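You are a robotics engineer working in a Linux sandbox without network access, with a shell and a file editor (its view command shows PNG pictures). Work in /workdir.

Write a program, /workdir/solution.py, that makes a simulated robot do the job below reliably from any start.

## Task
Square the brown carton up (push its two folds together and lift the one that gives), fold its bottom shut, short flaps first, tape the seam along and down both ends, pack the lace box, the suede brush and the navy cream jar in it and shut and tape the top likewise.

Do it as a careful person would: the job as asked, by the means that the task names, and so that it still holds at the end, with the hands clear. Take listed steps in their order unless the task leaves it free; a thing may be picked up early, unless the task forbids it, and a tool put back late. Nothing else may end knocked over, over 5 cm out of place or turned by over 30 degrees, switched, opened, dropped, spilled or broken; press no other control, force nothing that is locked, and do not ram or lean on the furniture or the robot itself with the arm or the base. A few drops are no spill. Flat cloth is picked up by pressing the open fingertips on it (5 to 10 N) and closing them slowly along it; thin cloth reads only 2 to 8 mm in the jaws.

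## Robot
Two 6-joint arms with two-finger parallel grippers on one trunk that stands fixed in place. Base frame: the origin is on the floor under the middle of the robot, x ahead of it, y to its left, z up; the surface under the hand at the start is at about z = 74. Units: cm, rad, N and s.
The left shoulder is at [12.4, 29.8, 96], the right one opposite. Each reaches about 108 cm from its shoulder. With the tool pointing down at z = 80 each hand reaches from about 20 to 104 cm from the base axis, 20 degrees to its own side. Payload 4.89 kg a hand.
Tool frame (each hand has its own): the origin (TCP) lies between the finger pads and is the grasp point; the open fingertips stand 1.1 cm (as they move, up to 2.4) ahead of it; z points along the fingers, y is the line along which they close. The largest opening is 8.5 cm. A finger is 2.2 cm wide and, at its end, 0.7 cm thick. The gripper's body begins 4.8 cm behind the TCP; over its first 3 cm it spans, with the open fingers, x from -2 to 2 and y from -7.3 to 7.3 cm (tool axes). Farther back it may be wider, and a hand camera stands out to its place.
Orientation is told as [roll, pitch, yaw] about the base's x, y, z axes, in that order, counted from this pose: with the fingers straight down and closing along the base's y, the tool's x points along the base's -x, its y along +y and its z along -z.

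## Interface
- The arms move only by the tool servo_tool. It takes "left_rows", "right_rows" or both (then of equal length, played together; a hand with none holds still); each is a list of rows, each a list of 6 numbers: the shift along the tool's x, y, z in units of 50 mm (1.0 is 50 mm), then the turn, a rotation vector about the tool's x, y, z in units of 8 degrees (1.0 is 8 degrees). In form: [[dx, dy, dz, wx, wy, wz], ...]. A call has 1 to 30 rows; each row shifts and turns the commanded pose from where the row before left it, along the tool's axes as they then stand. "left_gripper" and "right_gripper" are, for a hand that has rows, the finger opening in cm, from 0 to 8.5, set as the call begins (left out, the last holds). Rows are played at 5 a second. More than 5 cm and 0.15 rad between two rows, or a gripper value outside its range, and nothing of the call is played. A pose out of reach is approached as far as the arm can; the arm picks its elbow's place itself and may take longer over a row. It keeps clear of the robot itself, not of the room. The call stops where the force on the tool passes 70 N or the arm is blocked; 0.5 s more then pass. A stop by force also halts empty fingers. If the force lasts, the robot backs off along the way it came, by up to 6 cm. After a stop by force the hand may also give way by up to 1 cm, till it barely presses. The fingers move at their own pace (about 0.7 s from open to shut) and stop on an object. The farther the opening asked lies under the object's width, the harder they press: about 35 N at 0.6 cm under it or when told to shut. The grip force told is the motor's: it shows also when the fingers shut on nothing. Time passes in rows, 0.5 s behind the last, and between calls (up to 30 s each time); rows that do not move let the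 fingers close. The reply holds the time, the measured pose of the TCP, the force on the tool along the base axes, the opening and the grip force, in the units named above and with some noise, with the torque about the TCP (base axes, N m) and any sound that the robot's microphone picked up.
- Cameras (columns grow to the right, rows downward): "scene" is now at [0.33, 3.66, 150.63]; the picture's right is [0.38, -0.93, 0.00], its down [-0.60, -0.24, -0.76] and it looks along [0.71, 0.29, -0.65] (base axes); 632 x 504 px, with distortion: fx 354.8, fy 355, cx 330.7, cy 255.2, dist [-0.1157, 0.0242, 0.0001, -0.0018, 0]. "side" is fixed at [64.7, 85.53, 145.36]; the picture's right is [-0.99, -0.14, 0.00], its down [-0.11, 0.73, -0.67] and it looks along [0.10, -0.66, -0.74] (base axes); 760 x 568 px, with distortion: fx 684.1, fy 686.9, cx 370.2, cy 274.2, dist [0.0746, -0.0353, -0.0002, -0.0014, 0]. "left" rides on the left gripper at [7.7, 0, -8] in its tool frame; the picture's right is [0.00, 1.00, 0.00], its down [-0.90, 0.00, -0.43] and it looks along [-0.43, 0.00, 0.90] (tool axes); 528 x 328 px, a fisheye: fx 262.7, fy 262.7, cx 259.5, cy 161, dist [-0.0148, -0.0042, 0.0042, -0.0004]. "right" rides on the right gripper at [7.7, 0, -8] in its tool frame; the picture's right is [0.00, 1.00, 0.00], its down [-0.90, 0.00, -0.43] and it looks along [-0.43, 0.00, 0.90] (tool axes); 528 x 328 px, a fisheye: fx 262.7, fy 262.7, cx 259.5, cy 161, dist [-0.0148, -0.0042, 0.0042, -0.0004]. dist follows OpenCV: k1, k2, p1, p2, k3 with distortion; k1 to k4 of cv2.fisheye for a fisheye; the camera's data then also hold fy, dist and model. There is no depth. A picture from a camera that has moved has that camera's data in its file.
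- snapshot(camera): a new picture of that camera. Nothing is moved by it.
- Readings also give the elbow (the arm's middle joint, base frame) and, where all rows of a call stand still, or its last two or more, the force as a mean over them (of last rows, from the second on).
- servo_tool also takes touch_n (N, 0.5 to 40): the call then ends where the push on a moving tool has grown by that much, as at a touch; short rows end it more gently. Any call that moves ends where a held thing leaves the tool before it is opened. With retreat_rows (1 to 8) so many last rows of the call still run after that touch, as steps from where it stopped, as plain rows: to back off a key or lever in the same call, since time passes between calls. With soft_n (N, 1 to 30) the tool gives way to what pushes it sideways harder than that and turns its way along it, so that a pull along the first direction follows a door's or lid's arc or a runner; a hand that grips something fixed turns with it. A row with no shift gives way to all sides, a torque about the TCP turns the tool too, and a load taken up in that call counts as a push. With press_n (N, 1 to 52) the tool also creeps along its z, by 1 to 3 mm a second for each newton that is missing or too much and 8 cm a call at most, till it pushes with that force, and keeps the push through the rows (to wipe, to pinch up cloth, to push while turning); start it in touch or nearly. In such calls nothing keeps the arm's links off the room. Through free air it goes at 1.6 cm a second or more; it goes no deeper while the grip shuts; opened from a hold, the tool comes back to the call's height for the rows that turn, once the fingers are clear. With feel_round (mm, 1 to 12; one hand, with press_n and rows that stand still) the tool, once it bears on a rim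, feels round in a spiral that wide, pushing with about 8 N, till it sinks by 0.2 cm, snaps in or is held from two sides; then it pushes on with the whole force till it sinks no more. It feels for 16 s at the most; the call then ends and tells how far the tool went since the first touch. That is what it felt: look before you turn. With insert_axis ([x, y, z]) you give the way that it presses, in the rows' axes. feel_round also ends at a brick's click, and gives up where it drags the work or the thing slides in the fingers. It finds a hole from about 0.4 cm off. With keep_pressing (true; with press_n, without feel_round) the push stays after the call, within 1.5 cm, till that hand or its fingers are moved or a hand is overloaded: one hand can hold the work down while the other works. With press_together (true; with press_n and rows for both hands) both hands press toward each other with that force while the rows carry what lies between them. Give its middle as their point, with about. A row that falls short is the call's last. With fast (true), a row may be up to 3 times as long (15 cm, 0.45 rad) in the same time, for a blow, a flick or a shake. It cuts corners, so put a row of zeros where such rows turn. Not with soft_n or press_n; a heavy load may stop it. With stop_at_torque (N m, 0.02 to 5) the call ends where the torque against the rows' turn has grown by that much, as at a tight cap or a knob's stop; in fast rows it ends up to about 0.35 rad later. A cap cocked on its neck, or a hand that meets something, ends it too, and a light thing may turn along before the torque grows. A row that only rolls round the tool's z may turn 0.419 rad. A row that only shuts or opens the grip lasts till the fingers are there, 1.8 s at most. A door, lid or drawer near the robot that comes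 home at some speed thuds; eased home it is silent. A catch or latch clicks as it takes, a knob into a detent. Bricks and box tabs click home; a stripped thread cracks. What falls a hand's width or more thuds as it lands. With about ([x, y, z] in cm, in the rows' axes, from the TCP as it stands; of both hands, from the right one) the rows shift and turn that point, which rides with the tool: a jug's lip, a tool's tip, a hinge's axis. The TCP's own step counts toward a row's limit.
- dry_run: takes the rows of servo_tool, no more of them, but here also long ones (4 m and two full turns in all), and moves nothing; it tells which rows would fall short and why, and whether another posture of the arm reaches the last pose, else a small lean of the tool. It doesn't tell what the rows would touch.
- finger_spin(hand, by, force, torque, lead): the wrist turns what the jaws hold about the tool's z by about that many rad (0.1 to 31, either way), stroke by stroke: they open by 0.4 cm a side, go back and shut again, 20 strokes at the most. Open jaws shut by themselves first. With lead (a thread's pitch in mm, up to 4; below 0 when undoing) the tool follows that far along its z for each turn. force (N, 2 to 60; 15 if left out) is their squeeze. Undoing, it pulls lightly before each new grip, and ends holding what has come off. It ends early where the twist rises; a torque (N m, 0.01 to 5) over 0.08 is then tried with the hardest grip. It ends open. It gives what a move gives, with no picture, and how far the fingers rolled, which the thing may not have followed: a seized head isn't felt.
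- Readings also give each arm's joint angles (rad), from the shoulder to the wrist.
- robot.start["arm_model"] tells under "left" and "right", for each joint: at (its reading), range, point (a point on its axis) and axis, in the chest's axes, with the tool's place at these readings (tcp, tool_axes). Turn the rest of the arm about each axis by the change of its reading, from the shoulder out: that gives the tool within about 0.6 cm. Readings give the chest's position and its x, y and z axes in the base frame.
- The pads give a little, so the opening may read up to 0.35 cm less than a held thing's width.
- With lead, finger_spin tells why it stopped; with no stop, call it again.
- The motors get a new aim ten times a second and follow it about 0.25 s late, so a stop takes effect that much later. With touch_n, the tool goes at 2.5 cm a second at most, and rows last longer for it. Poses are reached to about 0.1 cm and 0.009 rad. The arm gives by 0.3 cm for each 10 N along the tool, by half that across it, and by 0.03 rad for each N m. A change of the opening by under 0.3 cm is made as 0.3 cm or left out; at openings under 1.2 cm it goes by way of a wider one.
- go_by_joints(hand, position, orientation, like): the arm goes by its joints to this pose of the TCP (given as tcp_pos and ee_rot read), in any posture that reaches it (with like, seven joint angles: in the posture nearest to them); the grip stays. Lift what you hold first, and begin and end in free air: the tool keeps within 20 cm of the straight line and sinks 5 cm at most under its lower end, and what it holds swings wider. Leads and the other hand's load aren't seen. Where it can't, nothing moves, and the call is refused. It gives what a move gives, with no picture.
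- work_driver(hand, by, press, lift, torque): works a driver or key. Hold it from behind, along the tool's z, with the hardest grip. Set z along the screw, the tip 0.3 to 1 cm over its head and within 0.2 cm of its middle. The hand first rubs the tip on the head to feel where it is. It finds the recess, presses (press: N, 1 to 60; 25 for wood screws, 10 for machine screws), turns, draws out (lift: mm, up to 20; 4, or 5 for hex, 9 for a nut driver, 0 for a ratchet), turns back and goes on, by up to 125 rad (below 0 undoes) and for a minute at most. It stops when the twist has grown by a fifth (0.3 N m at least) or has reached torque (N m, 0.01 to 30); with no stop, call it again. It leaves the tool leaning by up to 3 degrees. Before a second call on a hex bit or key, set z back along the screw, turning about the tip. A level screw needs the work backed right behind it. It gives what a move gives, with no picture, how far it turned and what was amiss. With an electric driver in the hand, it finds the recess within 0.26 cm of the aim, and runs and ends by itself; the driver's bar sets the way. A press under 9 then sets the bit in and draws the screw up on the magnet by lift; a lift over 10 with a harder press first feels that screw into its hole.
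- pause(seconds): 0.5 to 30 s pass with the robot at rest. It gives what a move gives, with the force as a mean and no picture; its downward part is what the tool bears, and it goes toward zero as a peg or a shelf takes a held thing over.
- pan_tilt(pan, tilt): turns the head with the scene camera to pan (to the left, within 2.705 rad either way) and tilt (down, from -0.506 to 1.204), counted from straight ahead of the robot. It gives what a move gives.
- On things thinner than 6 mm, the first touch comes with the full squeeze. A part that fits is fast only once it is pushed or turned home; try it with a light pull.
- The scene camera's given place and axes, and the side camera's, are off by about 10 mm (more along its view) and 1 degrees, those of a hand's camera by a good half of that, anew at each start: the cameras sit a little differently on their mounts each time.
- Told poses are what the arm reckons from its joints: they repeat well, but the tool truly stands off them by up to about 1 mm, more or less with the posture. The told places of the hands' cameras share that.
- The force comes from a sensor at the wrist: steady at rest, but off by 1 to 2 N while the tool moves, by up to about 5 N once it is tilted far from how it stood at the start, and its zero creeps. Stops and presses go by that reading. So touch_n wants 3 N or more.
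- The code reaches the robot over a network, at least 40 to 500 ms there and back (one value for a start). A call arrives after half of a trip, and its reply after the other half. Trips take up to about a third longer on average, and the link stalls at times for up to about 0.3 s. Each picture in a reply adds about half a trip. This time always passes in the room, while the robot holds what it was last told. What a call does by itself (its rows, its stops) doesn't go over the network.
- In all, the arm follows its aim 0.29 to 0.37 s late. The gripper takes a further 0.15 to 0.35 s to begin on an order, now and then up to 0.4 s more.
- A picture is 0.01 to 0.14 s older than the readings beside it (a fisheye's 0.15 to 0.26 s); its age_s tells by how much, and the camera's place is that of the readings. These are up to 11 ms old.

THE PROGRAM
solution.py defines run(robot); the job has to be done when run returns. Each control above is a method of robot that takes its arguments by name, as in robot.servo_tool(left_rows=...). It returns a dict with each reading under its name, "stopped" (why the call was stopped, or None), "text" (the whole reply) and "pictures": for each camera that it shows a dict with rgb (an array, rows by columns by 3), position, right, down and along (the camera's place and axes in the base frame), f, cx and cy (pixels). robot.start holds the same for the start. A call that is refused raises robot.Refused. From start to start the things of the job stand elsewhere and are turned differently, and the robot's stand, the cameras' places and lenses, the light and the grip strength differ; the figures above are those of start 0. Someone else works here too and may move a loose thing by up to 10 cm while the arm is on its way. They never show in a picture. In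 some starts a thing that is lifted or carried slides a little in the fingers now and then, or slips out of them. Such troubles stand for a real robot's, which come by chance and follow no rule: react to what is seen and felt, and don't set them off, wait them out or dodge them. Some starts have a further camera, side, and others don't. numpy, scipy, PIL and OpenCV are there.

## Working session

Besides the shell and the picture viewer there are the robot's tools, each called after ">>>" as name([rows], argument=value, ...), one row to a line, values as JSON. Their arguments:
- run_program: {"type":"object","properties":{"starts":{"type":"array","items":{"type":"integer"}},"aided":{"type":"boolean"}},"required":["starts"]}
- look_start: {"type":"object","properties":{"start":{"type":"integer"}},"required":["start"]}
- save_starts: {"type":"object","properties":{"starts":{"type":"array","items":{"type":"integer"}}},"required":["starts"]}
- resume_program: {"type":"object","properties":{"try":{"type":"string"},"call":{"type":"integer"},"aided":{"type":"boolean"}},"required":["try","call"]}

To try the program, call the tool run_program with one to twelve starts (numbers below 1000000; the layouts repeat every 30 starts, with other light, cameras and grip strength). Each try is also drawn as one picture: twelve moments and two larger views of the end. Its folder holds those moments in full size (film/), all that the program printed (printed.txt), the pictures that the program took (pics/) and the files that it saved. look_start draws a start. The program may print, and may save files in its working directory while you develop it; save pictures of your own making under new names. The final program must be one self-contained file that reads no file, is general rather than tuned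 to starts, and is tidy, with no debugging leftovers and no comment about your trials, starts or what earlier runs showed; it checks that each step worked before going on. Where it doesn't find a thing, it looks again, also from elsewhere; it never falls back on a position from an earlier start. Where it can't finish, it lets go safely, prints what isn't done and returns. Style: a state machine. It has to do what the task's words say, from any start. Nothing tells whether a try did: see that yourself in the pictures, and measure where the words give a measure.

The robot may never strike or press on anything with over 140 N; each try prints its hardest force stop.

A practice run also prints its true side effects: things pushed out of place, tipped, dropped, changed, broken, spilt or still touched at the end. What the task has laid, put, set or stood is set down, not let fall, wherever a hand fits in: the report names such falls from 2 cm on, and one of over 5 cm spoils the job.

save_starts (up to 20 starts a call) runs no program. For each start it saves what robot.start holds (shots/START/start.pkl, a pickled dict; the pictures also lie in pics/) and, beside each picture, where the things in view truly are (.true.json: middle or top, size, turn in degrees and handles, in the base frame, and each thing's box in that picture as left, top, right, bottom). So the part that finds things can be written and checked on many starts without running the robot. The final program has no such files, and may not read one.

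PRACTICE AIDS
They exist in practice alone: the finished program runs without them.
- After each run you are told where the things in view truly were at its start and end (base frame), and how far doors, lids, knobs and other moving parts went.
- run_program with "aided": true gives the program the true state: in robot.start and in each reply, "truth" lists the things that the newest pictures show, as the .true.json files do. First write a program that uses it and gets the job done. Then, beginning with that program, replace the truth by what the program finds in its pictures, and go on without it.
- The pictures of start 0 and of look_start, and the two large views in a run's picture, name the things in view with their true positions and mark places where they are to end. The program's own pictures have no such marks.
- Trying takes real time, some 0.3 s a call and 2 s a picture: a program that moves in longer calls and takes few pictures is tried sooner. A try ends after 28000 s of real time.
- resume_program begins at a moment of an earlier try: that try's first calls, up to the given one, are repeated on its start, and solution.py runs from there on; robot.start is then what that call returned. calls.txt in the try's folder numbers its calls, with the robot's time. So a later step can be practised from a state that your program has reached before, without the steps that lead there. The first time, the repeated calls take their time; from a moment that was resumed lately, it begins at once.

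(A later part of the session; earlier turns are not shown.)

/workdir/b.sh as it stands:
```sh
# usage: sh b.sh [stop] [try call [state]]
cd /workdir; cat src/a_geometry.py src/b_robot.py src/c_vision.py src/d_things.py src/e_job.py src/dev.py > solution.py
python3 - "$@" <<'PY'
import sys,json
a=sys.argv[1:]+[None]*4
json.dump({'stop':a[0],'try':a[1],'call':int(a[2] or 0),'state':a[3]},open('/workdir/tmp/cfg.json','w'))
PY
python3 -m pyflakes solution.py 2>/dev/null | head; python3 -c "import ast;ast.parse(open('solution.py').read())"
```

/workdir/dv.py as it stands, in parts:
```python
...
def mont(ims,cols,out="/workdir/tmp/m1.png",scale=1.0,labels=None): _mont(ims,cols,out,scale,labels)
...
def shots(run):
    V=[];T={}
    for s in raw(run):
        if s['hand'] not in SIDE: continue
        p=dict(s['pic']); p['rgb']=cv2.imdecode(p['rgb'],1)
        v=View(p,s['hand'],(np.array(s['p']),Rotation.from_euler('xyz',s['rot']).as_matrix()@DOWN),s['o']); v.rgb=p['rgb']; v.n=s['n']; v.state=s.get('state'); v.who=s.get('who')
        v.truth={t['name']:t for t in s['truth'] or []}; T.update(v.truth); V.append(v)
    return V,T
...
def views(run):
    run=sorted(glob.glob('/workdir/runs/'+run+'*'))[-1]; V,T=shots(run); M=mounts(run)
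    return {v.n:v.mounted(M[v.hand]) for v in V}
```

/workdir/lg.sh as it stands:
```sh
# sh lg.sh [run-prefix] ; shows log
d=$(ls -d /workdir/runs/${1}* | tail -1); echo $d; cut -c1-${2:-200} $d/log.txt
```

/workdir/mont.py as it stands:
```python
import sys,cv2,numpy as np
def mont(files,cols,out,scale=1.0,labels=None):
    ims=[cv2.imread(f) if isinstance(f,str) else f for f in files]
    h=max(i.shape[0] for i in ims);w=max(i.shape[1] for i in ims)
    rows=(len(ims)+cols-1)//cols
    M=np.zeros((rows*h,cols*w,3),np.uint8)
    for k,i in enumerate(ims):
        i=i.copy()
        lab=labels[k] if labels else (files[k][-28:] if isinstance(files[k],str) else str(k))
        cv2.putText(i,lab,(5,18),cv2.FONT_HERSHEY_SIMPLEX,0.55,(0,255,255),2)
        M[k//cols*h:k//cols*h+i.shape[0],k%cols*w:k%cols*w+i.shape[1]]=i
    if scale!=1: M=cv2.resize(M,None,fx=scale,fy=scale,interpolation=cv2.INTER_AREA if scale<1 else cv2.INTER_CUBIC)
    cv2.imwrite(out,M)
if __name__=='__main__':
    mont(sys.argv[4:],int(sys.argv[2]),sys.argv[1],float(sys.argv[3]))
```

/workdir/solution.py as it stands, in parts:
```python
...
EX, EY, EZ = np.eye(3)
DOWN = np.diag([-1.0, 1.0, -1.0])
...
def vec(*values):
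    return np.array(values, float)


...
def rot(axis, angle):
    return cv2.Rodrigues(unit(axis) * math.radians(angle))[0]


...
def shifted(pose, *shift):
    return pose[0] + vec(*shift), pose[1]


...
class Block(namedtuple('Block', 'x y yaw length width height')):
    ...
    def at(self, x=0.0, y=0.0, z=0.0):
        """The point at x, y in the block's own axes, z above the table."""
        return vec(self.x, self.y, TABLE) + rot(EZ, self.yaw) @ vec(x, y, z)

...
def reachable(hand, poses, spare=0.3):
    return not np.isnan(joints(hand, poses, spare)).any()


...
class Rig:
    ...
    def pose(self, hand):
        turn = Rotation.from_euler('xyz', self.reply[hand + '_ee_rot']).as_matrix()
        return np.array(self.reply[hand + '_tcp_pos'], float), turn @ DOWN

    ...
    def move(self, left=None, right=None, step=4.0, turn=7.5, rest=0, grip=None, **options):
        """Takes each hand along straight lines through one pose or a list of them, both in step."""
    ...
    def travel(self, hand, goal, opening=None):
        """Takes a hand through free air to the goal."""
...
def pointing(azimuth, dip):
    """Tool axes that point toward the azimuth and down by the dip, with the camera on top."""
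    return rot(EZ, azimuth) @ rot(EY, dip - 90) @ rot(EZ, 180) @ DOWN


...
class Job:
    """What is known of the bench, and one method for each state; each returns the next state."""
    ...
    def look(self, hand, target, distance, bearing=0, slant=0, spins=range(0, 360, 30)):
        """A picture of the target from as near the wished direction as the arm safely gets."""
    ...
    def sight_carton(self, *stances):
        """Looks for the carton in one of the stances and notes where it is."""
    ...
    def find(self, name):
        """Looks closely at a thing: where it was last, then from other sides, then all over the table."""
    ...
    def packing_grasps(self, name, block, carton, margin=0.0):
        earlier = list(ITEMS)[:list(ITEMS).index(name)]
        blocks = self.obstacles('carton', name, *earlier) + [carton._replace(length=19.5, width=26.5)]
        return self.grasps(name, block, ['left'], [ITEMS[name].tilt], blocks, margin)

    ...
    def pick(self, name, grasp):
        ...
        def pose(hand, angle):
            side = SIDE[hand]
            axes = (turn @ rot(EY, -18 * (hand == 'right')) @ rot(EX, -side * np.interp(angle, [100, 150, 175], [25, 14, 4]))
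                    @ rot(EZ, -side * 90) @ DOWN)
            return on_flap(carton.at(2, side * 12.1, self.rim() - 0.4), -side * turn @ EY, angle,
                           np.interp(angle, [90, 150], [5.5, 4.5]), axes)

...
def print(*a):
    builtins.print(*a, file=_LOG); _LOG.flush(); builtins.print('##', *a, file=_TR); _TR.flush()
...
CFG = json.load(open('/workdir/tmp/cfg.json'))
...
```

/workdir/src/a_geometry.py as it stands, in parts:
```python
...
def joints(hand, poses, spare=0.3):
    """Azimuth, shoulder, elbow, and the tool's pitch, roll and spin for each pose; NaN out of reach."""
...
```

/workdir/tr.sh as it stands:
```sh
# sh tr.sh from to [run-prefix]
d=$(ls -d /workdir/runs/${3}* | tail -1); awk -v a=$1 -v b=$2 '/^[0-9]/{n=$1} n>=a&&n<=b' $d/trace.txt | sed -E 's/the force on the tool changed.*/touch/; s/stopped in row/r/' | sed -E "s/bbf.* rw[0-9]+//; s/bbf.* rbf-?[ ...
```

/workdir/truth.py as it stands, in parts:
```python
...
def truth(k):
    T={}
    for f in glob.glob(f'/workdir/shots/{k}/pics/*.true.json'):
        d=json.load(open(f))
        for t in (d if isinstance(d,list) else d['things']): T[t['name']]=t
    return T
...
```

```bash
cd /workdir && cat tmp/x2.py | head -60; for r in 033_start1 033_start4 033_start5 033_start6; do echo $r; grep -v "^ *[0-9]* [ab] " runs/$r/log.txt | cut -c1-150 | head -50; done | head -120; cat runs/033_start1/printed.txt | head
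```

```text
def rel(spy, job, hand, name, tag):
    job.picture(hand)
    t = spy.truth.get('red tape gun' if name == GUN else name); p, R = job.rig.pose(hand)
    print('   ', tag, name, 'z%.1f' % p[2], 'rel', _f((np.array(t['centre']) - p) @ R, 2), 'yaw', t['yaw'], 'tilt', t.get('tilt'), 'o%.2f' % job.rig.opening(hand))
def run(robot):
    spy = Spy(robot); job = Job(spy); rig = job.rig
    job.survey()
    for k in range(9):
        try:
            name = [GUN, 'navy cream jar', 'suede brush'][k % 3]
            print(spy.n, 't%.0f' % spy.last['clock'], name)
            b = job.find(name)
            if name == GUN:
                hand = 'left'; job.grasp_gun(b); rel(spy, job, hand, name, 'lifted')
                job.set_carton('bottom shut', *job.station)
                rig.travel('left', job.with_gun(12, 8, 55, 7)); rel(spy, job, hand, name, 'high')
                rig.move(left=job.with_gun(-12, 7, 5, 7), step=3); rig.move(left=job.with_gun(12, 8, 55, 7), step=3); rel(spy, job, hand, name, 'high2')
                job.carton = None
            else:
                g = job.grasps(name, b, ['left'], range(-45, 30, 5), job.obstacles(name, 'carton'))[0]; hand = 'left'
                job.pick(name, g); rel(spy, job, hand, name, 'lifted')
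                p0 = rig.aim[hand]
                rig.move(left=[shifted(p0, -3, 3, 14), shifted(p0, -3, 25, 14)], step=3); rel(spy, job, hand, name, 'high')
                rig.move(left=[shifted(p0, -3, 3, 14), p0], step=3); rel(spy, job, hand, name, 'high2')
            job.put_back(hand)
        except Trouble as e:
            print('   TROUBLE', e, spy.n, _f(rig.pose('left')[0]))
            try: job.recover()
            except Trouble as e: print('   TROUBLE2', e)
033_start1
18 t48 tape gun
    lifted tape gun z82.9 rel (5.78,-1.93,6.19) yaw 10.0 tilt 2 o2.20
    high tape gun z116.6 rel (5.61,-1.64,6.17) yaw -88.0 tilt 91 o2.20
    high2 tape gun z116.6 rel (5.61,-1.58,6.11) yaw -88.0 tilt 91 o2.20
38 t105 navy cream jar
    lifted navy cream jar z82.8 rel (0.01,0.14,1.30) yaw -90.0 tilt 0 o4.80
    high navy cream jar z96.8 rel (0.08,0.17,1.35) yaw -90.0 tilt 0 o4.80
    high2 navy cream jar z82.9 rel (0.06,0.18,1.36) yaw -94.0 tilt 0 o4.75
54 t140 suede brush
    lifted suede brush z82.9 rel (0.09,0.21,1.54) yaw -24.0 tilt 0 o3.60
    high suede brush z97.1 rel (0.18,0.17,1.57) yaw -24.0 tilt 0 o3.60
    high2 suede brush z83.0 rel (0.08,0.25,1.63) yaw -24.0 tilt 0 o3.60
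70 t174 tape gun
    lifted tape gun z82.9 rel (5.91,-2.00,6.02) yaw 10.0 tilt 0 o2.20
    high tape gun z116.5 rel (5.87,-1.63,5.82) yaw -90.0 tilt 91 o2.20
    high2 tape gun z116.6 rel (5.96,-1.63,5.87) yaw -90.0 tilt 90 o2.20
91 t234 navy cream jar
    lifted navy cream jar z82.9 rel (0.03,0.19,1.34) yaw -94.0 tilt 0 o4.75
    high navy cream jar z96.9 rel (0.05,0.13,1.34) yaw -94.0 tilt 0 o4.75
    high2 navy cream jar z83.0 rel (-0.01,0.14,1.37) yaw -94.0 tilt 0 o4.75
107 t269 suede brush
    lifted suede brush z83.0 rel (0.04,0.18,1.54) yaw -24.0 tilt 0 o3.60
    high suede brush z97.1 rel (0.00,0.15,1.61) yaw -24.0 tilt 0 o3.60
    high2 suede brush z83.1 rel (0.05,0.16,1.59) yaw -24.0 tilt 0 o3.60
123 t302 tape gun
    lifted tape gun z82.9 rel (5.89,-1.95,6.08) yaw 9.0 tilt 1 o2.20
    high tape gun z116.5 rel (5.80,-1.63,6.04) yaw -89.0 tilt 90 o2.20
    high2 tape gun z116.5 rel (5.79,-1.65,6.04) yaw -89.0 tilt 90 o2.20
144 t362 navy cream jar
   TROUBLE the navy cream jar has slipped out of the fingers 151 (72.2,1.4,82.9)
151 t381 suede brush
    lifted suede brush z83.0 rel (-0.03,0.18,1.60) yaw -24.0 tilt 0 o3.60
    high suede brush z97.1 rel (0.10,0.21,1.59) yaw -24.0 tilt 0 o3.60
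    high2 suede brush z83.1 rel (0.06,0.21,1.57) yaw -24.0 tilt 0 o3.60
033_start4
22 t56 tape gun
    lifted tape gun z82.8 rel (5.95,-1.78,6.04) yaw 11.0 tilt 0 o2.20
    high tape gun z116.6 rel (5.32,-1.72,6.33) yaw -86.0 tilt 92 o2.20
    high2 tape gun z116.5 rel (5.37,-1.61,6.39) yaw -85.0 tilt 92 o2.20
42 t105 navy cream jar
    lifted navy cream jar z82.9 rel (0.23,0.05,1.29) yaw 156.0 tilt 0 o4.76
    high navy cream jar z96.8 rel (0.25,0.01,1.20) yaw 156.0 tilt 0 o4.76
    high2 navy cream jar z82.9 rel (0.11,0.01,1.28) yaw 156.0 tilt 0 o4.76
58 t139 suede brush
    lifted suede brush z83.0 rel (0.07,0.06,1.53) yaw -9.0 tilt 0 o3.56
    high suede brush z97.1 rel (0.09,0.01,1.48) yaw -9.0 tilt 0 o3.56
    high2 suede brush z83.0 rel (0.05,0.09,1.52) yaw -9.0 tilt 0 o3.56
74 t171 tape gun
    lifted tape gun z82.9 rel (5.91,-1.74,6.01) yaw 11.0 tilt 0 o2.20
    high tape gun z116.5 rel (5.94,-1.73,6.01) yaw -90.0 tilt 90 o2.20
    high2 tape gun z116.5 rel (6.06,-1.68,5.97) yaw -91.0 tilt 90 o2.20
95 t226 navy cream jar
    lifted navy cream jar z82.8 rel (0.11,0.06,1.21) yaw 157.0 tilt 0 o4.76
    high navy cream jar z96.9 rel (0.11,-0.01,1.23) yaw 157.0 tilt 0 o4.76
    high2 navy cream jar z82.9 rel (0.10,0.02,1.26) yaw 157.0 tilt 0 o4.76
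111 t260 suede brush
    lifted suede brush z83.0 rel (0.06,0.02,1.54) yaw -9.0 tilt 0 o3.56
    high suede brush z97.2 rel (0.10,-0.02,1.57) yaw -9.0 tilt 0 o3.56
    high2 suede brush z83.1 rel (0.03,0.04,2.10) yaw -9.0 tilt 0 o3.60
127 t291 tape gun
    lifted tape gun z82.9 rel (5.93,-1.76,6.01) yaw 10.0 tilt 0 o2.20
    high tape gun z116.5 rel (5.94,-1.68,5.95) yaw -90.0 tilt 90 o2.20
    high2 tape gun z116.6 rel (5.93,-1.66,5.95) yaw -90.0 tilt 90 o2.20
148 t346 navy cream jar
    lifted navy cream jar z82.9 rel (0.17,0.04,1.28) yaw 157.0 tilt 0 o4.76
    high navy cream jar z96.9 rel (0.21,0.05,1.22) yaw 157.0 tilt 0 o4.76
    high2 navy cream jar z82.8 rel (0.25,0.05,1.65) yaw 158.0 tilt 0 o4.76
164 t381 suede brush
    lifted suede brush z83.0 rel (-0.01,0.09,1.51) yaw -9.0 tilt 0 o3.56
    high suede brush z97.0 rel (0.02,-0.02,1.46) yaw -9.0 tilt 0 o3.56
    high2 suede brush z83.0 rel (-0.03,0.01,1.54) yaw -9.0 tilt 0 o3.56
033_start5
18 t46 tape gun
    lifted tape gun z82.9 rel (5.90,-1.76,6.03) yaw 13.0 tilt 0 o2.19
    high tape gun z116.5 rel (5.25,-1.66,6.52) yaw -85.0 tilt 92 o2.24
    high2 tape gun z116.5 rel (5.24,-1.61,6.49) yaw -85.0 tilt 92 o2.24
   TROUBLE the tape gun meets something on its way down 36 (80.8,55.8,79.3)
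   TROUBLE2 the tape gun meets something on its way down
38 t100 navy cream jar
    lifted navy cream jar z82.9 rel (0.19,-0.01,1.29) yaw -125.0 tilt 0 o4.76
   TROUBLE the navy cream jar has slipped out of the fingers 48 (70.0,5.2,97.0)
48 t125 suede brush
    lifted suede brush z83.1 rel (0.07,0.03,1.56) yaw 18.0 tilt 0 o3.60
    high suede brush z97.0 rel (0.06,0.04,1.55) yaw 18.0 tilt 0 o3.60
    high2 suede brush z83.1 rel (0.02,0.05,1.81) yaw 18.0 tilt 0 o3.60
64 t159 tape gun
   TROUBLE the left hand cannot reach [79. 55. 85.] 66 (84.9,63.6,102.0)
66 t163 navy cream jar
   TROUBLE the navy cream jar is not found 80 (76.2,62.4,100.1)
80 t185 suede brush
    lifted suede brush z83.0 rel (0.02,0.00,1.49) yaw 18.0 tilt 0 o3.60
    high suede brush z97.0 rel (0.01,0.07,1.51) yaw 18.0 tilt 0 o3.60
    high2 suede brush z83.0 rel (0.03,0.00,1.46) yaw 18.0 tilt 0 o3.60
96 t216 tape gun
   TROUBLE the left hand cannot reach [79. 55. 85.] 98 (84.7,62.5,101.9)
98 t220 navy cream jar
   TROUBLE the navy cream jar is not found 112 (76.2,62.3,100.1)
112 t243 suede brush
    lifted suede brush z83.1 rel (0.05,0.00,1.56) yaw 18.0 tilt 0 o3.60
    high suede brush z97.2 rel (0.09,0.05,2.05) yaw 18.0 tilt 0 o3.60
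    high2 suede brush z83.1 rel (0.08,0.06,1.98) yaw 18.0 tilt 0 o3.60
033_start6
18 t48 tape gun
    lifted tape gun z82.8 rel (6.07,-1.70,6.06) yaw 10.0 tilt 0 o2.20
    high tape gun z116.6 rel (6.12,-1.76,6.15) yaw -90.0 tilt 90 o2.20
    high2 tape gun z116.5 rel (6.08,-1.67,6.24) yaw -90.0 tilt 90 o2.20
36 t101 navy cream jar
    lifted navy cream jar z82.9 rel (0.13,0.02,1.32) yaw -19.0 tilt 0 o4.75
    high navy cream jar z96.9 rel (0.14,0.04,1.31) yaw -19.0 tilt 0 o4.75
    high2 navy cream jar z83.0 rel (0.11,0.02,1.35) yaw -20.0 tilt 0 o4.75
52 t136 suede brush
    lifted suede brush z83.1 rel (-0.19,-0.01,1.58) yaw 34.0 tilt 0 o3.55
    high suede brush z97.0 rel (-0.22,0.03,1.54) yaw 34.0 tilt 0 o3.55
    high2 suede brush z83.1 rel (-0.11,-0.00,1.53) yaw 34.0 tilt 0 o3.55
68 t168 tape gun
    lifted tape gun z82.9 rel (6.15,-1.73,6.23) yaw 10.0 tilt 0 o2.20
    high tape gun z116.6 rel (6.15,-1.69,6.21) yaw -89.0 tilt 90 o2.20
    high2 tape gun z116.6 rel (6.13,-1.71,6.13) yaw -90.0 tilt 90 o2.20
86 t220 navy cream jar
```

```bash
cd /workdir && cat dv.py && grep PIC runs/032_start2/trace.txt | cut -c1-60,150-330 | head -30; grep -n "PIC" runs/033_start5/trace.txt | grep -i "jar(" | sed -n 8,30p | cut -c1-40,120-330
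```

```text
# offline vision helpers
import glob,pickle,sys,time
for f in ('a_geometry','b_robot','c_vision','d_things'): exec(open(f'/workdir/src/{f}.py').read())
np.set_printoptions(precision=2,suppress=True,linewidth=170)
from mont import mont as _mont
def mont(ims,cols,out="/workdir/tmp/m1.png",scale=1.0,labels=None): _mont(ims,cols,out,scale,labels)
def raw(run):
    f=open(run+'/shots.pkl','rb'); out=[]
    while True:
        try: x=pickle.load(f)
        except EOFError: return out
        out+=x if isinstance(x,list) else [x]
def shots(run):
    V=[];T={}
    for s in raw(run):
        if s['hand'] not in SIDE: continue
        p=dict(s['pic']); p['rgb']=cv2.imdecode(p['rgb'],1)
        v=View(p,s['hand'],(np.array(s['p']),Rotation.from_euler('xyz',s['rot']).as_matrix()@DOWN),s['o']); v.rgb=p['rgb']; v.n=s['n']; v.state=s.get('state'); v.who=s.get('who')
        v.truth={t['name']:t for t in s['truth'] or []}; T.update(v.truth); V.append(v)
    return V,T
def flat_truth(T):
    t=T['brown carton inside']; a=t['yaw']+90
    return np.r_[(np.array(t['top'])+rot(EZ,a)@vec(4.45,-8.5,0))[:2],a]
def draw(v,shape,fit,img=None,col=(0,255,0)):
    img=np.ascontiguousarray(v.rgb[...,::-1]) if img is None else img
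    for o in shape:
        (p,),_=silhouette(o,np.array([fit[:3]]),v); _,seen,found=edges(v,o,np.array(fit[:3]),0.5)
        for q,s,f in zip(v.project(p),seen,found): cv2.circle(img,(int(q[0]),int(q[1])),2,col if f else (0,0,255) if s else (255,0,0),-1)
    return img
def like(v,t): return cv2.cvtColor((v.likeness(t)*255*(0.5+0.5*v.seen)).astype(np.uint8),cv2.COLOR_GRAY2BGR)
def mounts(run):
    f=sorted(glob.glob(run+'/job_*.pkl'),key=lambda f:int(f.split('_')[-1][:-4]))[-1]
    return pickle.load(open(f,'rb'))[1]['mounts']
def views(run):
    run=sorted(glob.glob('/workdir/runs/'+run+'*'))[-1]; V,T=shots(run); M=mounts(run)
    return {v.n:v.mounted(M[v.hand]) for v in V}
242 look:714>picture:696>picture:320 PIC left bbf90 btf1 bw94.8)-91/ brush(82.6,-0.1,76.0)180/0 jar(70.7,-0.1,76.1)22/0
244 look:714>picture:696>picture:320 PIC left bbf90 btf1 bw94.8)-91/ brush(82.6,-0.1,76.0)180/0 jar(70.7,-0.1,76.1)22/0
246 pick:940>picture:696>picture:320 PIC left bbf90 btf1 bw94.8)-91/ brush(82.6,-0.1,76.0)180/0 jar(70.7,-0.1,76.1)22/0
257 look:714>picture:696>picture:320 PIC left bbf90 btf1 bw9.8)-91/ brush(82.6,-0.1,76.0)180/0 jar(70.7,-0.1,76.1)22/0
259 look:714>picture:696>picture:320 PIC left bbf90 btf1 bw9.8)-91/ brush(82.6,-0.1,76.0)180/0 jar(70.7,-0.1,76.1)22/0
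261 pick:940>picture:696>picture:320 PIC left bbf90 btf1 bw9.8)-91/ brush(82.6,-0.1,76.0)180/0 jar(70.7,-0.1,76.1)22/0
272 look:714>picture:696>picture:320 PIC left bbf90 btf1 bw9.8)-91/ brush(76.8,26.1,76.4)180/0 jar(70.7,-0.1,76.1)22/0
274 look:714>picture:696>picture:320 PIC left bbf90 btf1 bw9.8)-91/ brush(76.8,26.1,76.4)180/0 jar(70.7,-0.1,76.1)22/0
276 pick:940>picture:696>picture:320 PIC left bbf90 btf1 bw9.8)-91/ brush(76.8,26.1,76.4)180/0 jar(70.7,-0.1,76.1)22/0
288 look:714>picture:696>picture:320 PIC left bbf90 btf1 bw9.8)-91/ brush(76.8,26.1,76.4)180/0 jar(69.8,29.7,76.7)-161/6
290 look:714>picture:696>picture:320 PIC left bbf90 btf1 bw9.8)-91/ brush(76.8,26.1,76.4)180/0 jar(69.8,29.7,76.7)-161/6
298 look:714>picture:696>picture:320 PIC left bbf90 btf1 bw94.8)-91/ brush(76.9,26.0,76.4)180/0 jar(69.8,29.6,76.7)-161/6
315 look:714>picture:696>picture:320 PIC left bbf90 btf82 bw,74.8)-90/ brush(76.8,25.1,76.3)-179/0 jar(69.7,28.7,76.7)-160/6
317 look:714>picture:696>picture:320 PIC left bbf90 btf82 bw,74.8)-90/ brush(76.8,25.1,76.3)-179/0 jar(69.7,28.7,76.7)-160/6 gun(90.5,60.9,76.9)4/0
319 take_gun:1150>picture:696>picture:320 PIC left bbf90 btf,26.7,74.8)-90/ brush(76.8,25.1,76.3)-179/0 jar(69.7,28.7,76.7)-160/6 gun(90.5,60.9,76.9)4/0
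322 take_gun:1160>picture:696>picture:320 PIC left bbf90 btf,26.7,74.8)-90/ brush(76.8,25.1,76.3)-179/0 jar(69.7,28.7,76.7)-160/6 gun(90.5,60.9,76.9)4/0
329 lay_strip:1180>picture:696>picture:320 PIC left bbf90 bt3,26.7,74.8)-90/ brush(76.8,25.1,76.3)-179/0 jar(69.6,28.7,76.7)-160/6 gun(81.1,11.0,105.9)-89/90
363 tape:1221>picture:696>picture:320 PIC left -0 bbf90 btf926.6,74.8)-90/ brush(76.8,25.0,76.3)-180/0 jar(69.7,28.6,76.7)-160/6 gun(74.0,50.5,96.7)-91/90
371 look:714>picture:696>picture:320 PIC left -0 bbf90 btf906.6,74.8)-90/ brush(76.8,25.0,76.4)-180/0 jar(69.7,28.6,76.7)-160/6
373 look:714>picture:696>picture:320 PIC left -0 bbf90 btf906.6,74.8)-90/ brush(76.8,25.0,76.4)-180/0 jar(69.7,28.6,76.7)-160/6 gun(90.7,60.7,76.9)4/0
377 look:714>picture:696>picture:320 PIC right -0 bbf90 btf926.6,74.8)-90/ brush(76.8,25.0,76.4)-180/0 jar(69.7,28.6,76.7)-160/6
21:20 look:725>picture:707>picture:330 P.3)35/0 inside(72.8,33.4,82.8)-62/ brush(89.1,6.2,76.0)18/0 jar(72.8,-0.7,76.1)-126/0 gun(88.6,59.5,76.9)13/0
23:22 grasp_gun:1164>picture:707>picture3.9,75.3)35/0 inside(72.8,33.4,82.8)-62/ brush(89.1,6.2,76.0)18/0 jar(72.8,-0.7,76.1)-126/0 gun(88.6,59.5,76.9)13/0
26:25 grasp_gun:1175>picture:707>picture3.9,75.3)35/0 inside(72.8,33.4,82.8)-62/ brush(89.1,6.2,76.0)18/0 jar(72.8,-0.7,76.1)-126/0 gun(88.6,59.4,76.9)13/0
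28:27 rel:1431>picture:707>picture:330 P.3)35/0 inside(72.8,33.4,82.8)-62/ brush(89.1,6.2,76.0)18/0 jar(72.8,-0.7,76.1)-126/0 gun(88.6,59.4,82.8)13/0
32:30 rel:1431>picture:707>picture:330 P.3)35/0 inside(72.8,33.4,82.8)-62/ brush(89.1,6.2,76.0)18/0 jar(72.8,-0.7,76.1)-126/0 gun(82.1,48.5,113.1)-85/92
36:33 rel:1431>picture:707>picture:330 P.3)35/0 inside(72.8,33.4,82.8)-62/ brush(89.1,6.2,76.0)18/0 jar(72.8,-0.7,76.1)-126/0 gun(82.1,48.7,113.1)-85/92
47:40 look:725>picture:707>picture:330 P.3)35/0 inside(72.8,33.4,82.8)-62/ brush(89.1,6.2,76.0)18/0 jar(72.8,-0.7,76.1)-126/0
50:43 pick:951>picture:707>picture:330 P.3)35/0 inside(72.8,33.4,82.8)-62/ brush(89.1,6.2,76.0)18/0 jar(72.8,-0.7,76.1)-126/0
54:47 rel:1431>picture:707>picture:330 P.3)35/0 inside(72.8,33.4,82.8)-62/ brush(89.1,6.2,76.0)18/0 jar(72.8,-0.7,81.6)-125/0
60:50 look:725>picture:707>picture:330 P9,75.3)35/0 inside(72.8,33.4,82.8)-62/ brush(89.1,6.2,76.0)18/0 jar(69.2,2.5,76.4)164/90
62:52 pick:951>picture:707>picture:330 P9,75.3)35/0 inside(72.8,33.4,82.8)-62/ brush(89.1,6.2,76.0)18/0 jar(69.2,2.5,76.4)164/90
66:56 rel:1431>picture:707>picture:330 P9,75.3)35/0 inside(72.8,33.4,82.8)-62/ brush(89.1,6.2,81.5)18/0 jar(69.2,2.5,76.4)164/90
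69:58 rel:1431>picture:707>picture:330 P9,75.3)35/0 inside(72.8,33.4,82.8)-62/ brush(86.1,31.2,95.5)18/0 jar(69.2,2.5,76.4)164/90 gun(88.4,58.7,76.9)16/0
72:60 rel:1431>picture:707>picture:330 P9,75.3)35/0 inside(72.8,33.4,82.8)-62/ brush(89.1,6.2,81.3)18/0 jar(69.2,2.5,76.4)164/90
80:66 look:725>picture:707>picture:330 P9,75.3)35/0 inside(72.8,33.4,82.8)-62/ brush(89.2,6.2,76.0)18/0 jar(69.2,2.5,76.4)164/90 gun(88.4,58.7,76.9)16/0
84:68 look:725>picture:707>picture:330 P9,75.3)35/0 inside(72.8,33.4,82.8)-62/ brush(89.2,6.2,76.0)18/0 jar(69.2,2.5,76.4)164/90
86:70 look:725>picture:707>picture:330 P9,75.3)35/0 inside(72.8,33.4,82.8)-62/ brush(89.2,6.2,76.0)18/0 jar(69.2,2.5,76.4)164/90
88:72 look:725>picture:707>picture:330 P9,75.3)35/0 inside(72.8,33.4,82.8)-62/ brush(89.2,6.2,76.0)18/0 jar(69.2,2.5,76.4)164/90
90:74 look:725>picture:707>picture:330 P9,75.3)35/0 inside(72.8,33.4,82.8)-62/ brush(89.2,6.2,76.0)18/0 jar(69.2,2.5,76.4)164/90
92:76 look:725>picture:707>picture:330 P9,75.3)35/0 inside(72.8,33.4,82.8)-62/ brush(89.2,6.2,76.0)18/0 jar(69.2,2.5,76.4)164/90
94:78 look:725>picture:707>picture:330 P9,75.3)35/0 inside(72.8,33.4,82.8)-62/ brush(89.2,6.2,76.0)18/0 jar(69.2,2.5,76.4)164/90 gun(88.4,58.7,76.9)16/0
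96:80 look:725>picture:707>picture:330 P9,75.3)35/0 inside(72.8,33.4,82.8)-62/ brush(89.2,6.2,76.0)18/0 jar(69.2,2.5,76.4)164/90 gun(88.4,58.7,76.9)16/0
100:82 look:725>picture:707>picture:330 .9,75.3)35/0 inside(72.8,33.4,82.8)-62/ brush(89.2,6.2,76.0)18/0 jar(69.2,2.5,76.4)164/90
```

```bash
cd /workdir && sh b.sh pack 039_start7 220; python3 - <<'EOF'
from dv import *
V=views('032_start2')
ims=[np.ascontiguousarray(V[n].rgb[...,::-1]) for n in (257,272,288)]
V5=shots('/workdir/runs/033_start5')[0]
ims+=[np.ascontiguousarray(v.rgb[...,::-1]) for v in V5 if v.n in (68,70,72)]
mont(ims,2,scale=1.3)
EOF
```

```text
(no output)
```

View /workdir/tmp/m1.png

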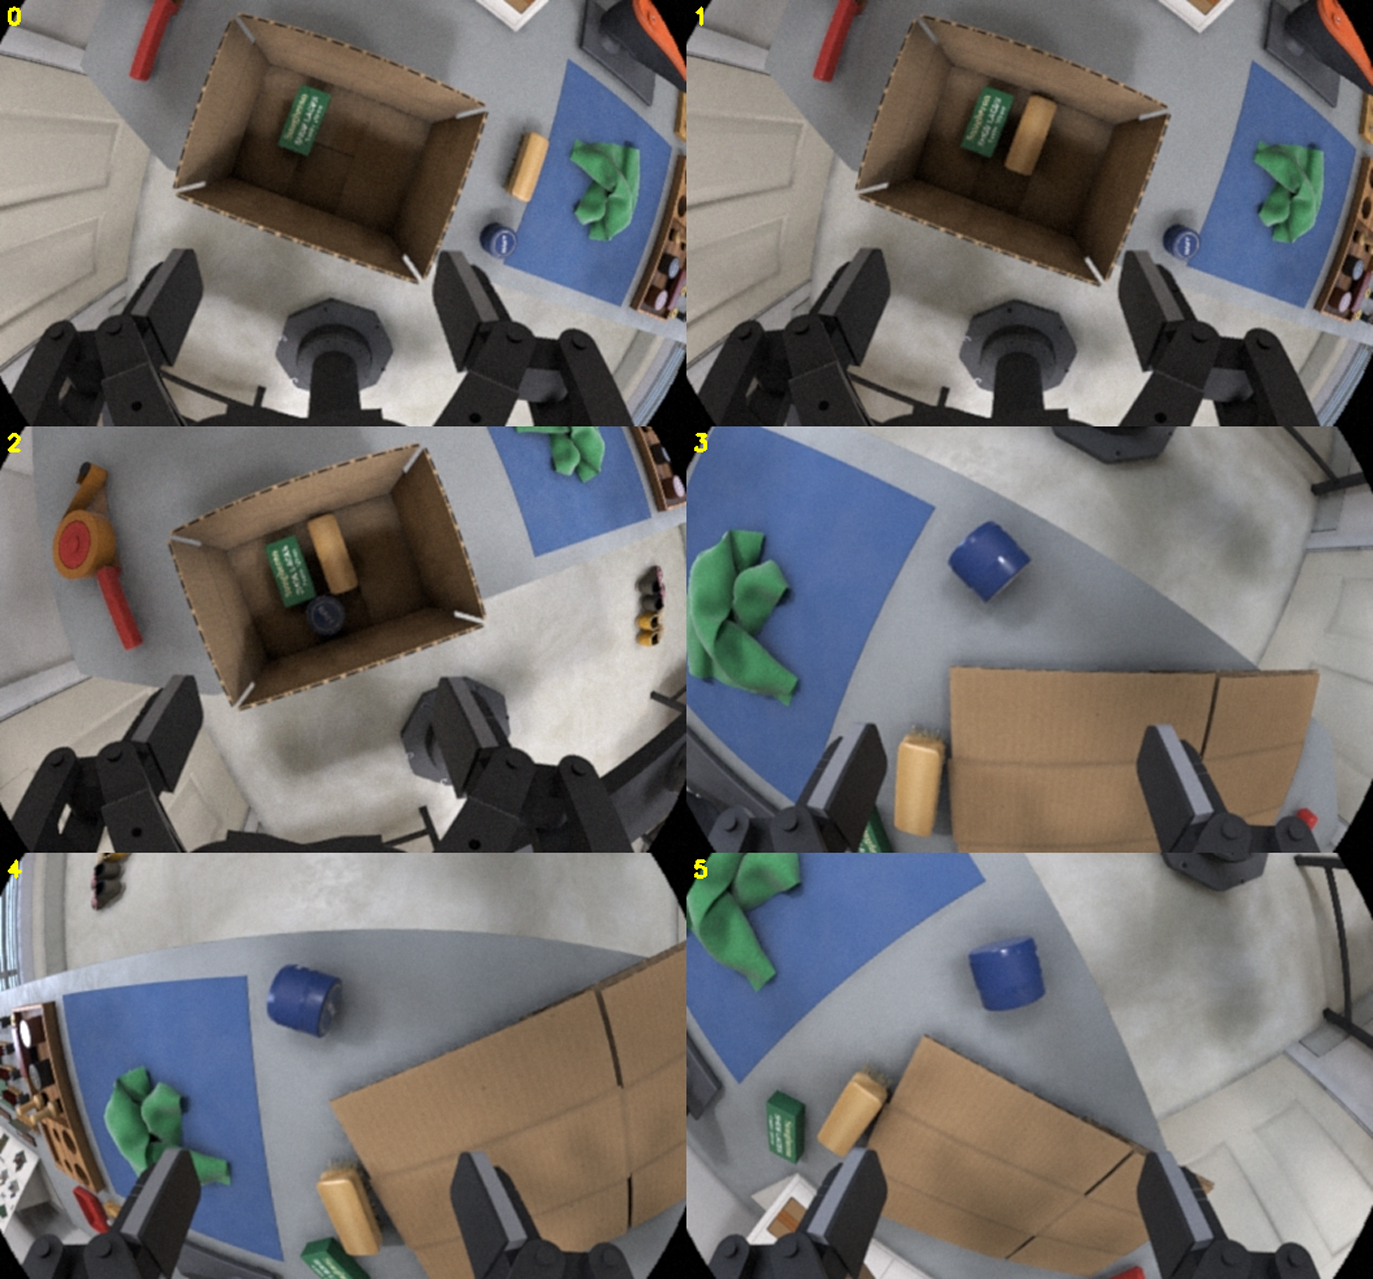

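>>> resume_program(try="039_start7", call=220, aided=true)

```text
start 7: the program ran to its end; ended at 635 s after 20 calls; force stops 0; side effects: none; picture: runs/040_start7/film.png
truly, at the start (base frame, cm): brown carton middle [84.6, 35.2, 74.2], turned -93.0 degrees; lace box middle [104.8, 4.1, 75.3], turned -177.0 degrees; brown carton inside top [80.2, 35.4, 82.8], turned -93.0 degrees; suede brush middle [88.3, 0.3, 76.0], turned 3.0 degrees; navy cream jar middle [77.2, 3.2, 76.1], turned -24.0 degrees; brown carton left bottom flap middle [75.8, 39.2, 74.9], turned to 0.0 degrees (shut 90.0, open 0.0); brown carton front bottom flap middle [75.3, 35.7, 74.2], turned to 0.0 degrees (shut 90.0, open 0.0); brown carton left wall middle [84.8, 38.7, 74.9], turned to 2.0 degrees (shut 90.0, open 0.0); brown carton right bottom flap middle [74.5, 15.2, 74.5], turned to -0.0 degrees (shut 90.0, open 0.0); brown carton back bottom flap middle [74.3, 18.8, 75.2], turned to 0.0 degrees (shut 90.0, open 0.0); brown carton back wall middle [83.6, 18.2, 75.2], turned to 178.0 degrees (shut 90.0, open 0.0); brown carton left top flap middle [93.8, 38.2, 74.9], turned to 0.0 degrees (shut 90.0, open 0.0)
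truly, at the end (base frame, cm): brown carton middle [88.2, 22.1, 79.2], turned -89.0 degrees; lace box middle [93.8, 37.6, 75.3], turned -89.0 degrees; suede brush middle [75.8, -6.1, 76.1], turned 30.0 degrees; navy cream jar middle [98.4, 25.9, 76.1], turned 51.0 degrees; brown carton right wall middle [79.7, 10.1, 79.3], turned to 92.0 degrees (shut 90.0, open 0.0); brown carton left wall middle [79.3, 34.4, 79.3], turned to 92.0 degrees (shut 90.0, open 0.0); brown carton left top flap middle [79.3, 34.4, 88.3], turned to 0.0 degrees (shut 90.0, open 0.0); brown carton right top flap middle [79.7, 10.1, 88.3], turned to -0.0 degrees (shut 90.0, open 0.0); brown carton right bottom flap middle [79.8, 14.4, 74.6], turned to 89.9 degrees (shut 90.0, open 0.0); brown carton left bottom flap middle [79.2, 30.1, 74.6], turned to 89.9 degrees (shut 90.0, open 0.0); brown carton front bottom flap middle [83.9, 22.0, 74.2], turned to 90.2 degrees (shut 90.0, open 0.0); brown carton front top flap middle [88.2, 22.1, 88.6], turned to 0.7 degrees (shut 90.0, open 0.0); brown carton back bottom flap middle [75.1, 22.5, 74.2], turned to 89.8 degrees (shut 90.0, open 0.0); brown carton back wall middle [70.8, 22.4, 79.3], turned to 88.0 degrees (shut 90.0, open 0.0); brown carton back top flap middle [70.9, 22.4, 88.7], turned to 0.9 degrees (shut 90.0, open 0.0); red tape gun middle [95.3, 60.7, 76.9], turned 1.0 degrees
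truly, parts that move: brown carton left bottom flap turns from 90 (shut) to 0 (open) degrees: 0 at the start, 0 to 161.6 on the way, 89.9 at the end; brown carton front bottom flap turns from 90 (shut) to 0 (open) degrees: 0 at the start, -1.5 to 90.3 on the way, 90.2 at the end; brown carton left wall turns from 90 (shut) to 0 (open) degrees: 2 at the start, 2 to 135 on the way, 92 at the end; brown carton right bottom flap turns from 90 (shut) to 0 (open) degrees: -0 at the start, -0 to 161.2 on the way, 89.9 at the end; brown carton back bottom flap turns from 90 (shut) to 0 (open) degrees: 0 at the start, -1.5 to 90.3 on the way, 89.8 at the end; brown carton back wall turns from 90 (shut) to 0 (open) degrees: 178 at the start, 45 to 178 on the way, 88 at the end; brown carton left top flap turns from 90 (shut) to 0 (open) degrees: 0 at the start, 0 to 0 on the way, 0 at the end; brown carton front top flap turns from 90 (shut) to 0 (open) degrees: 0 at the start, -1.8 to 1 on the way, 0.7 at the end
```

```bash
cd /workdir && cat > tmp/x6.py <<'EOF'

def _drop(job, name, pose, looks=((180, 0), (120, 25), (240, 25))):
    rig = job.rig
    b = job.find(name)
    g = job.packing_grasps(name, b, job.carton)[0]
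    job.pick(name, g)
    rig.travel('left', shifted(pose, 0, 0, 3)); rig.move(left=pose, rest=2)
    rig.held['left'] = None
    rig.move(left=pose, rest=8, grip={'left': 8.5})
    rig.move(left=shifted(pose, 0, 0, 8))
    job.things[name] = b._replace(x=pose[0][0], y=pose[0][1])
    job.look('left', vec(*pose[0][:2], 76), 30)
    t = rig.robot.truth[name]; print(name, t)
    job.things[name] = b._replace(x=t['centre'][0], y=t['centre'][1])
    for bearing, slant in looks:
        try: job.look('left', np.array(t['centre']), 25, bearing, slant)
        except Trouble as e: print(e)
def _pack(job):
    job.sight_carton('top open')
    MODE = CFG['stop']
    if MODE == 'side':
        _drop(job, 'lace box', (vec(76, 44, 81), rot(EX, -65) @ DOWN))
        _drop(job, 'suede brush', (vec(88, 0, 81.5), rot(EZ, 180) @ rot(EX, -65) @ rot(EZ, 180) @ DOWN))
        _drop(job, 'navy cream jar', (vec(76, -9, 80), rot(EY, 45) @ DOWN))
    if MODE == 'over':
        _drop(job, 'suede brush', (vec(84, 2, 88), pointing(-20, -30)))
        _drop(job, 'lace box', (vec(78, 46, 88), pointing(-20, -30)))
        _drop(job, 'navy cream jar', (vec(78, -8, 88), pointing(-30, -30)))
    if MODE == 'in':
        c = job.carton
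        _drop(job, 'navy cream jar', (c.at(-2, 3, 24), rot(EY, 20) @ DOWN), [(180, 0)])
        _drop(job, 'suede brush', (c.at(3, -8, 24), rot(EZ, 30) @ rot(EX, 30) @ DOWN), [(180, 0)])
        _drop(job, 'lace box', (c.at(6, 7, 24), rot(EZ, -20) @ DOWN), [(180, 0)])
    raise _Stop
Job.pack = _pack
EOF
sh b.sh side 040_start7 240 && cat tmp/x6.py >> solution.py; ls runs/040_start7/job*
```

```text
runs/040_start7/job_220.pkl
runs/040_start7/job_230.pkl
runs/040_start7/job_240.pkl
```

>>> resume_program(try="040_start7", call=240, aided=true)

```text
start 7: the program ran to its end; ended at 725 s after 38 calls; force stops 0; side effects: lace box was let fall 4 cm into its place; picture: runs/041_start7/film.png
truly, at the start (base frame, cm): brown carton middle [84.6, 35.2, 74.2], turned -93.0 degrees; lace box middle [104.8, 4.1, 75.3], turned -177.0 degrees; brown carton inside top [80.2, 35.4, 82.8], turned -93.0 degrees; suede brush middle [88.3, 0.3, 76.0], turned 3.0 degrees; navy cream jar middle [77.2, 3.2, 76.1], turned -24.0 degrees; brown carton left bottom flap middle [75.8, 39.2, 74.9], turned to 0.0 degrees (shut 90.0, open 0.0); brown carton front bottom flap middle [75.3, 35.7, 74.2], turned to 0.0 degrees (shut 90.0, open 0.0); brown carton left wall middle [84.8, 38.7, 74.9], turned to 2.0 degrees (shut 90.0, open 0.0); brown carton right bottom flap middle [74.5, 15.2, 74.5], turned to -0.0 degrees (shut 90.0, open 0.0); brown carton back bottom flap middle [74.3, 18.8, 75.2], turned to 0.0 degrees (shut 90.0, open 0.0); brown carton back wall middle [83.6, 18.2, 75.2], turned to 178.0 degrees (shut 90.0, open 0.0); brown carton left top flap middle [93.8, 38.2, 74.9], turned to 0.0 degrees (shut 90.0, open 0.0)
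truly, at the end (base frame, cm): brown carton middle [88.2, 22.1, 79.2], turned -89.0 degrees; lace box middle [75.9, 41.7, 75.3], turned -179.0 degrees; suede brush middle [75.8, -6.1, 76.1], turned 30.0 degrees; navy cream jar middle [98.4, 25.9, 76.1], turned 51.0 degrees; brown carton right wall middle [79.7, 10.1, 79.3], turned to 92.0 degrees (shut 90.0, open 0.0); brown carton right top flap middle [79.7, 10.1, 88.3], turned to -0.0 degrees (shut 90.0, open 0.0); brown carton right bottom flap middle [79.8, 14.4, 74.6], turned to 89.9 degrees (shut 90.0, open 0.0); brown carton front bottom flap middle [83.9, 22.0, 74.2], turned to 90.2 degrees (shut 90.0, open 0.0); brown carton front top flap middle [88.2, 22.1, 88.6], turned to 0.7 degrees (shut 90.0, open 0.0); brown carton back bottom flap middle [75.1, 22.5, 74.2], turned to 89.8 degrees (shut 90.0, open 0.0); brown carton back wall middle [70.8, 22.4, 79.3], turned to 88.0 degrees (shut 90.0, open 0.0); brown carton back top flap middle [70.9, 22.4, 88.7], turned to 0.9 degrees (shut 90.0, open 0.0); polishing cloth middle [91.1, -20.9, 76.1], its own corners [[85.2, -13.9, 74.2], [83.0, -23.6, 74.2], [98.2, -21.1, 74.2], [96.5, -9.6, 74.3]], 30% lying open; brown carton left bottom flap middle [79.2, 30.1, 74.6], turned to 89.9 degrees (shut 90.0, open 0.0); brown carton left wall middle [79.3, 34.4, 79.3], turned to 92.0 degrees (shut 90.0, open 0.0); brown carton left top flap middle [79.3, 34.4, 88.3], turned to 0.0 degrees (shut 90.0, open 0.0)
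truly, parts that move: brown carton left bottom flap turns from 90 (shut) to 0 (open) degrees: 0 at the start, 0 to 90 on the way, 89.9 at the end; brown carton front bottom flap turns from 90 (shut) to 0 (open) degrees: 0 at the start, 0 to 90.3 on the way, 90.2 at the end; brown carton left wall turns from 90 (shut) to 0 (open) degrees: 2 at the start, 2 to 92 on the way, 92 at the end; brown carton right bottom flap turns from 90 (shut) to 0 (open) degrees: -0 at the start, -0 to 90 on the way, 89.9 at the end; brown carton back bottom flap turns from 90 (shut) to 0 (open) degrees: 0 at the start, 0 to 90 on the way, 89.8 at the end; brown carton back wall turns from 90 (shut) to 0 (open) degrees: 178 at the start, 88 to 178 on the way, 88 at the end; brown carton left top flap turns from 90 (shut) to 0 (open) degrees: 0 at the start, 0 to 0 on the way, 0 at the end; brown carton right wall turns from 90 (shut) to 0 (open) degrees: 92 at the start, 92 to 92 on the way, 92 at the end
```

```bash
cd /workdir && sh lg.sh 041 400; sh b.sh over 040_start7 240 && cat tmp/x6.py >> solution.py
```

```text
/workdir/runs/041_start7
[240 t635 cpu0] pack top open (79.3,22.3,0.0) 
lace box {'name': 'lace box', 'centre': [75.9, 41.7, 75.3], 'size': [8.5, 4.2, 2.6], 'yaw': -179.0, 'tilt': 0, 'foot_top_z': [74.0, 76.6]}
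pack: a move ended early: out of reach
[267 t710 cpu4] pack top open (79.6,22.3,0.4) bbf90 btf1 bw88 fbf90 ftf1 lbf90 ltf0 lw92 rbf90 rtf-0 rw92
pack: a move ended early: out of reach
[268 t712 cpu4] pack top open (79.6,22.3,0.4) bbf90 btf1 bw88 fbf90 ftf1 lbf90 ltf0 lw92 rbf90 rtf-0 rw92
pack: a move ended early: out of reach
[269 t714 cpu4] pack top open (79.6,22.3,0.4) bbf90 btf1 bw88 fbf90 ftf1 lbf90 ltf0 lw92 rbf90 rtf-0 rw92
pack: a move ended early: out of reach
[270 t715 cpu4] pack top open (79.6,22.3,0.4) bbf90 btf1 bw88 fbf90 ftf1 lbf90 ltf0 lw92 rbf90 rtf-0 rw92
pack: a move ended early: out of reach
[271 t716 cpu4] pack top open (79.6,22.3,0.4) bbf90 btf1 bw88 fbf90 ftf1 lbf90 ltf0 lw92 rbf90 rtf-0 rw92
pack: a move ended early: out of reach
[272 t717 cpu4] finish top open (79.6,22.3,0.4) bbf90 btf1 bw88 fbf90 ftf1 lbf90 ltf0 lw92 rbf90 rtf-0 rw92
finish: a move ended early: out of reach
[273 t718 cpu4] finish top open (79.6,22.3,0.4) bbf90 btf1 bw88 fbf90 ftf1 lbf90 ltf0 lw92 rbf90 rtf-0 rw92
finish: a move ended early: out of reach
[274 t720 cpu4] finish top open (79.6,22.3,0.4) bbf90 btf1 bw88 fbf90 ftf1 lbf90 ltf0 lw92 rbf90 rtf-0 rw92
finish: a move ended early: out of reach
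[275 t721 cpu4] finish top open (79.6,22.3,0.4) bbf90 btf1 bw88 fbf90 ftf1 lbf90 ltf0 lw92 rbf90 rtf-0 rw92
finish: a move ended early: out of reach
[276 t722 cpu4] finish top open (79.6,22.3,0.4) bbf90 btf1 bw88 fbf90 ftf1 lbf90 ltf0 lw92 rbf90 rtf-0 rw92
finish: a move ended early: out of reach
[277 t723 cpu4] finish top open (79.6,22.3,0.4) bbf90 btf1 bw88 fbf90 ftf1 lbf90 ltf0 lw92 rbf90 rtf-0 rw92
finish: a move ended early: out of reach
Not done: pack the lace box, pack the suede brush, pack the navy cream jar, fold the top shut, tape the top
[278 t724] end bbf90 btf1 bw88 fbf90 ftf1 lbf90 ltf0 lw92 rbf90 rtf-0 rw92
```

```bash
cd /workdir && sh tr.sh 258 270 041; python3 - <<'EOF'
from dv import *
p=(vec(88, 0, 81.5), rot(EZ, 180) @ rot(EX, -65) @ rot(EZ, 180) @ DOWN)
print(joints('left',[p,shifted(p,0,0,3)],None))
EOF
```

```text
258  PIC left  box(75.9,41.7,75.3)-179/0 brush(75.8,-6.1,76.1)30/0 jar(98.4,25.9,76.1)51/0
259 t686 _drop:1493>look:754>T 8 L(77.7,48.7,89.5) F(-0.3,-0.2,-0.5) o8.5 
260  PIC left  box(75.9,41.7,75.3)-179/0 brush(75.8,-6.1,76.1)30/0 jar(98.4,25.9,76.1)51/0 gun(95.3,60.7,76.9)1/0
261 t690 _drop:1493>look:754>T 11 L(73.2,42.0,91.0) F(0.1,0.0,0.4) o8.5 
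262  PIC left  box(75.9,41.7,75.3)-179/0 inside(79.5,21.9,74.8)-89/ brush(75.8,-6.1,76.1)30/0 jar(98.4,25.9,76.1)51/0
263 t697 close_look:796>look:754>T 30 L(68.5,9.4,104.2) F(-0.6,0.0,1.1) o8.5 
264 t701 close_look:796>look:754>T 12 L(69.3,-4.0,92.4) F(-0.5,-0.7,0.2) o8.5 
265  PIC left  box(75.9,41.7,75.3)-179/0 brush(75.8,-6.1,76.1)30/0 jar(98.4,25.9,76.1)51/0
266 t708 _drop:1483>pick:980>T 30 L(66.9,-2.2,97.1) F(-0.7,0.5,0.9) o6.4 
267 t710 _drop:1483>pick:980>T 13 L(71.0,-4.0,93.7) F(-0.4,0.8,0.9) o6.4  left hand out of reach, approached as far as the arm can: row 6 (row 6: the arm would meet the other arm; short by 1.1 cm and 0.105 rad)
## pack: a move ended early: out of reach
## [267 t710 cpu4] pack top open (79.6,22.3,0.4) 
268 t712 sight_carton:762>look:754>T 30 L(71.0,-4.0,93.6) F(-1.4,2.8,-3.4) o8.4  left hand out of reach, approached as far as the arm can: row 1 (row 1: the arm would meet the other arm; short by 3.1 cm and 0.0 rad)
## pack: a move ended early: out of reach
## [268 t712 cpu4] pack top open (79.6,22.3,0.4) 
269 t714 sight_carton:762>look:754>T 30 L(71.0,-4.0,93.6) F(-1.9,3.3,-3.7) o8.4  left hand out of reach, approached as far as the arm can: row 1 (row 1: the arm would meet the other arm; short by 3.1 cm and 0.0 rad)
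## pack: a move ended early: out of reach
## [269 t714 cpu4] pack top open (79.6,22.3,0.4) 
270 t715 sight_carton:762>look:754>T 30 L(71.0,-4.0,93.6) F(-1.8,2.9,-4.1) o8.4  left hand out of reach, approached as far as the arm can: row 1 (row 1: the arm would meet the other arm; short by 3.1 cm and 0.0 rad)
## pack: a move ended early: out of reach
## [270 t715 cpu4] pack top open (79.6,22.3,0.4) 
[[-0.53  1.54  0.    0.83  0.9   0.95]
 [-0.53  1.51  0.    0.83  0.9   0.95]]
```

```bash
cd /workdir && sed -i "s/    job.sight_carton('top open')/    job.park('right'); job.sight_carton('top open')/; s/(vec(76, 44, 81), rot(EX, -65) @ DOWN)/(vec(74, 44, 80.5), rot(EZ, -10) @ rot(EX, -77) @ DOWN)/; s/(vec(88, 0, 81.5), rot(EZ, 180) @ rot(EX, -65) @ rot(EZ, 180) @ DOWN)/(vec(84, 2, 81.5), rot(EY, -70) @ rot(EZ, 90) @ DOWN)/" tmp/x6.py && sh b.sh side 040_start7 240 && cat tmp/x6.py >> solution.py; python3 - <<'EOF'
from dv import *
for p in [(vec(74, 44, 80.5), rot(EZ, -10) @ rot(EX, -77) @ DOWN),(vec(84, 2, 81.5), rot(EY, -70) @ rot(EZ, 90) @ DOWN),(vec(76, -9, 80), rot(EY, 45) @ DOWN),(vec(76, -9, 80), rot(EY, -55) @ DOWN),(vec(84, 2, 88), pointing(-20, -30)),(vec(84, 2, 88), pointing(0, -30)),(vec(78, 46, 88), pointing(-20, -30)),(vec(78, -8, 88), pointing(-30, -30)),(vec(78, -8, 88), pointing(-10, -30))]:
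    print(joints('left',[p],None), reachable('left',[p]))
EOF
```

```text
[[ 0.51  1.1   1.    1.22 -0.85 -1.3 ]] True
[[-0.43  1.19  1.3  -1.19  0.4   1.73]] True
[[-0.4   1.49  0.    0.75 -0.28  0.29]] False
[[-0.61  1.09  1.32 -0.87  0.48  0.38]] True
[[-0.31  1.6   0.74 -2.09 -0.03 -3.12]] False
[[-0.42  1.7   0.51 -2.13  0.36  2.92]] True
[[ 0.46  1.39  1.32 -2.27 -0.68 -2.66]] True
[[-0.43  1.6   0.75 -2.1  -0.08 -3.1 ]] False
[[-0.54  1.68  0.56 -2.12  0.31  2.95]] True
```

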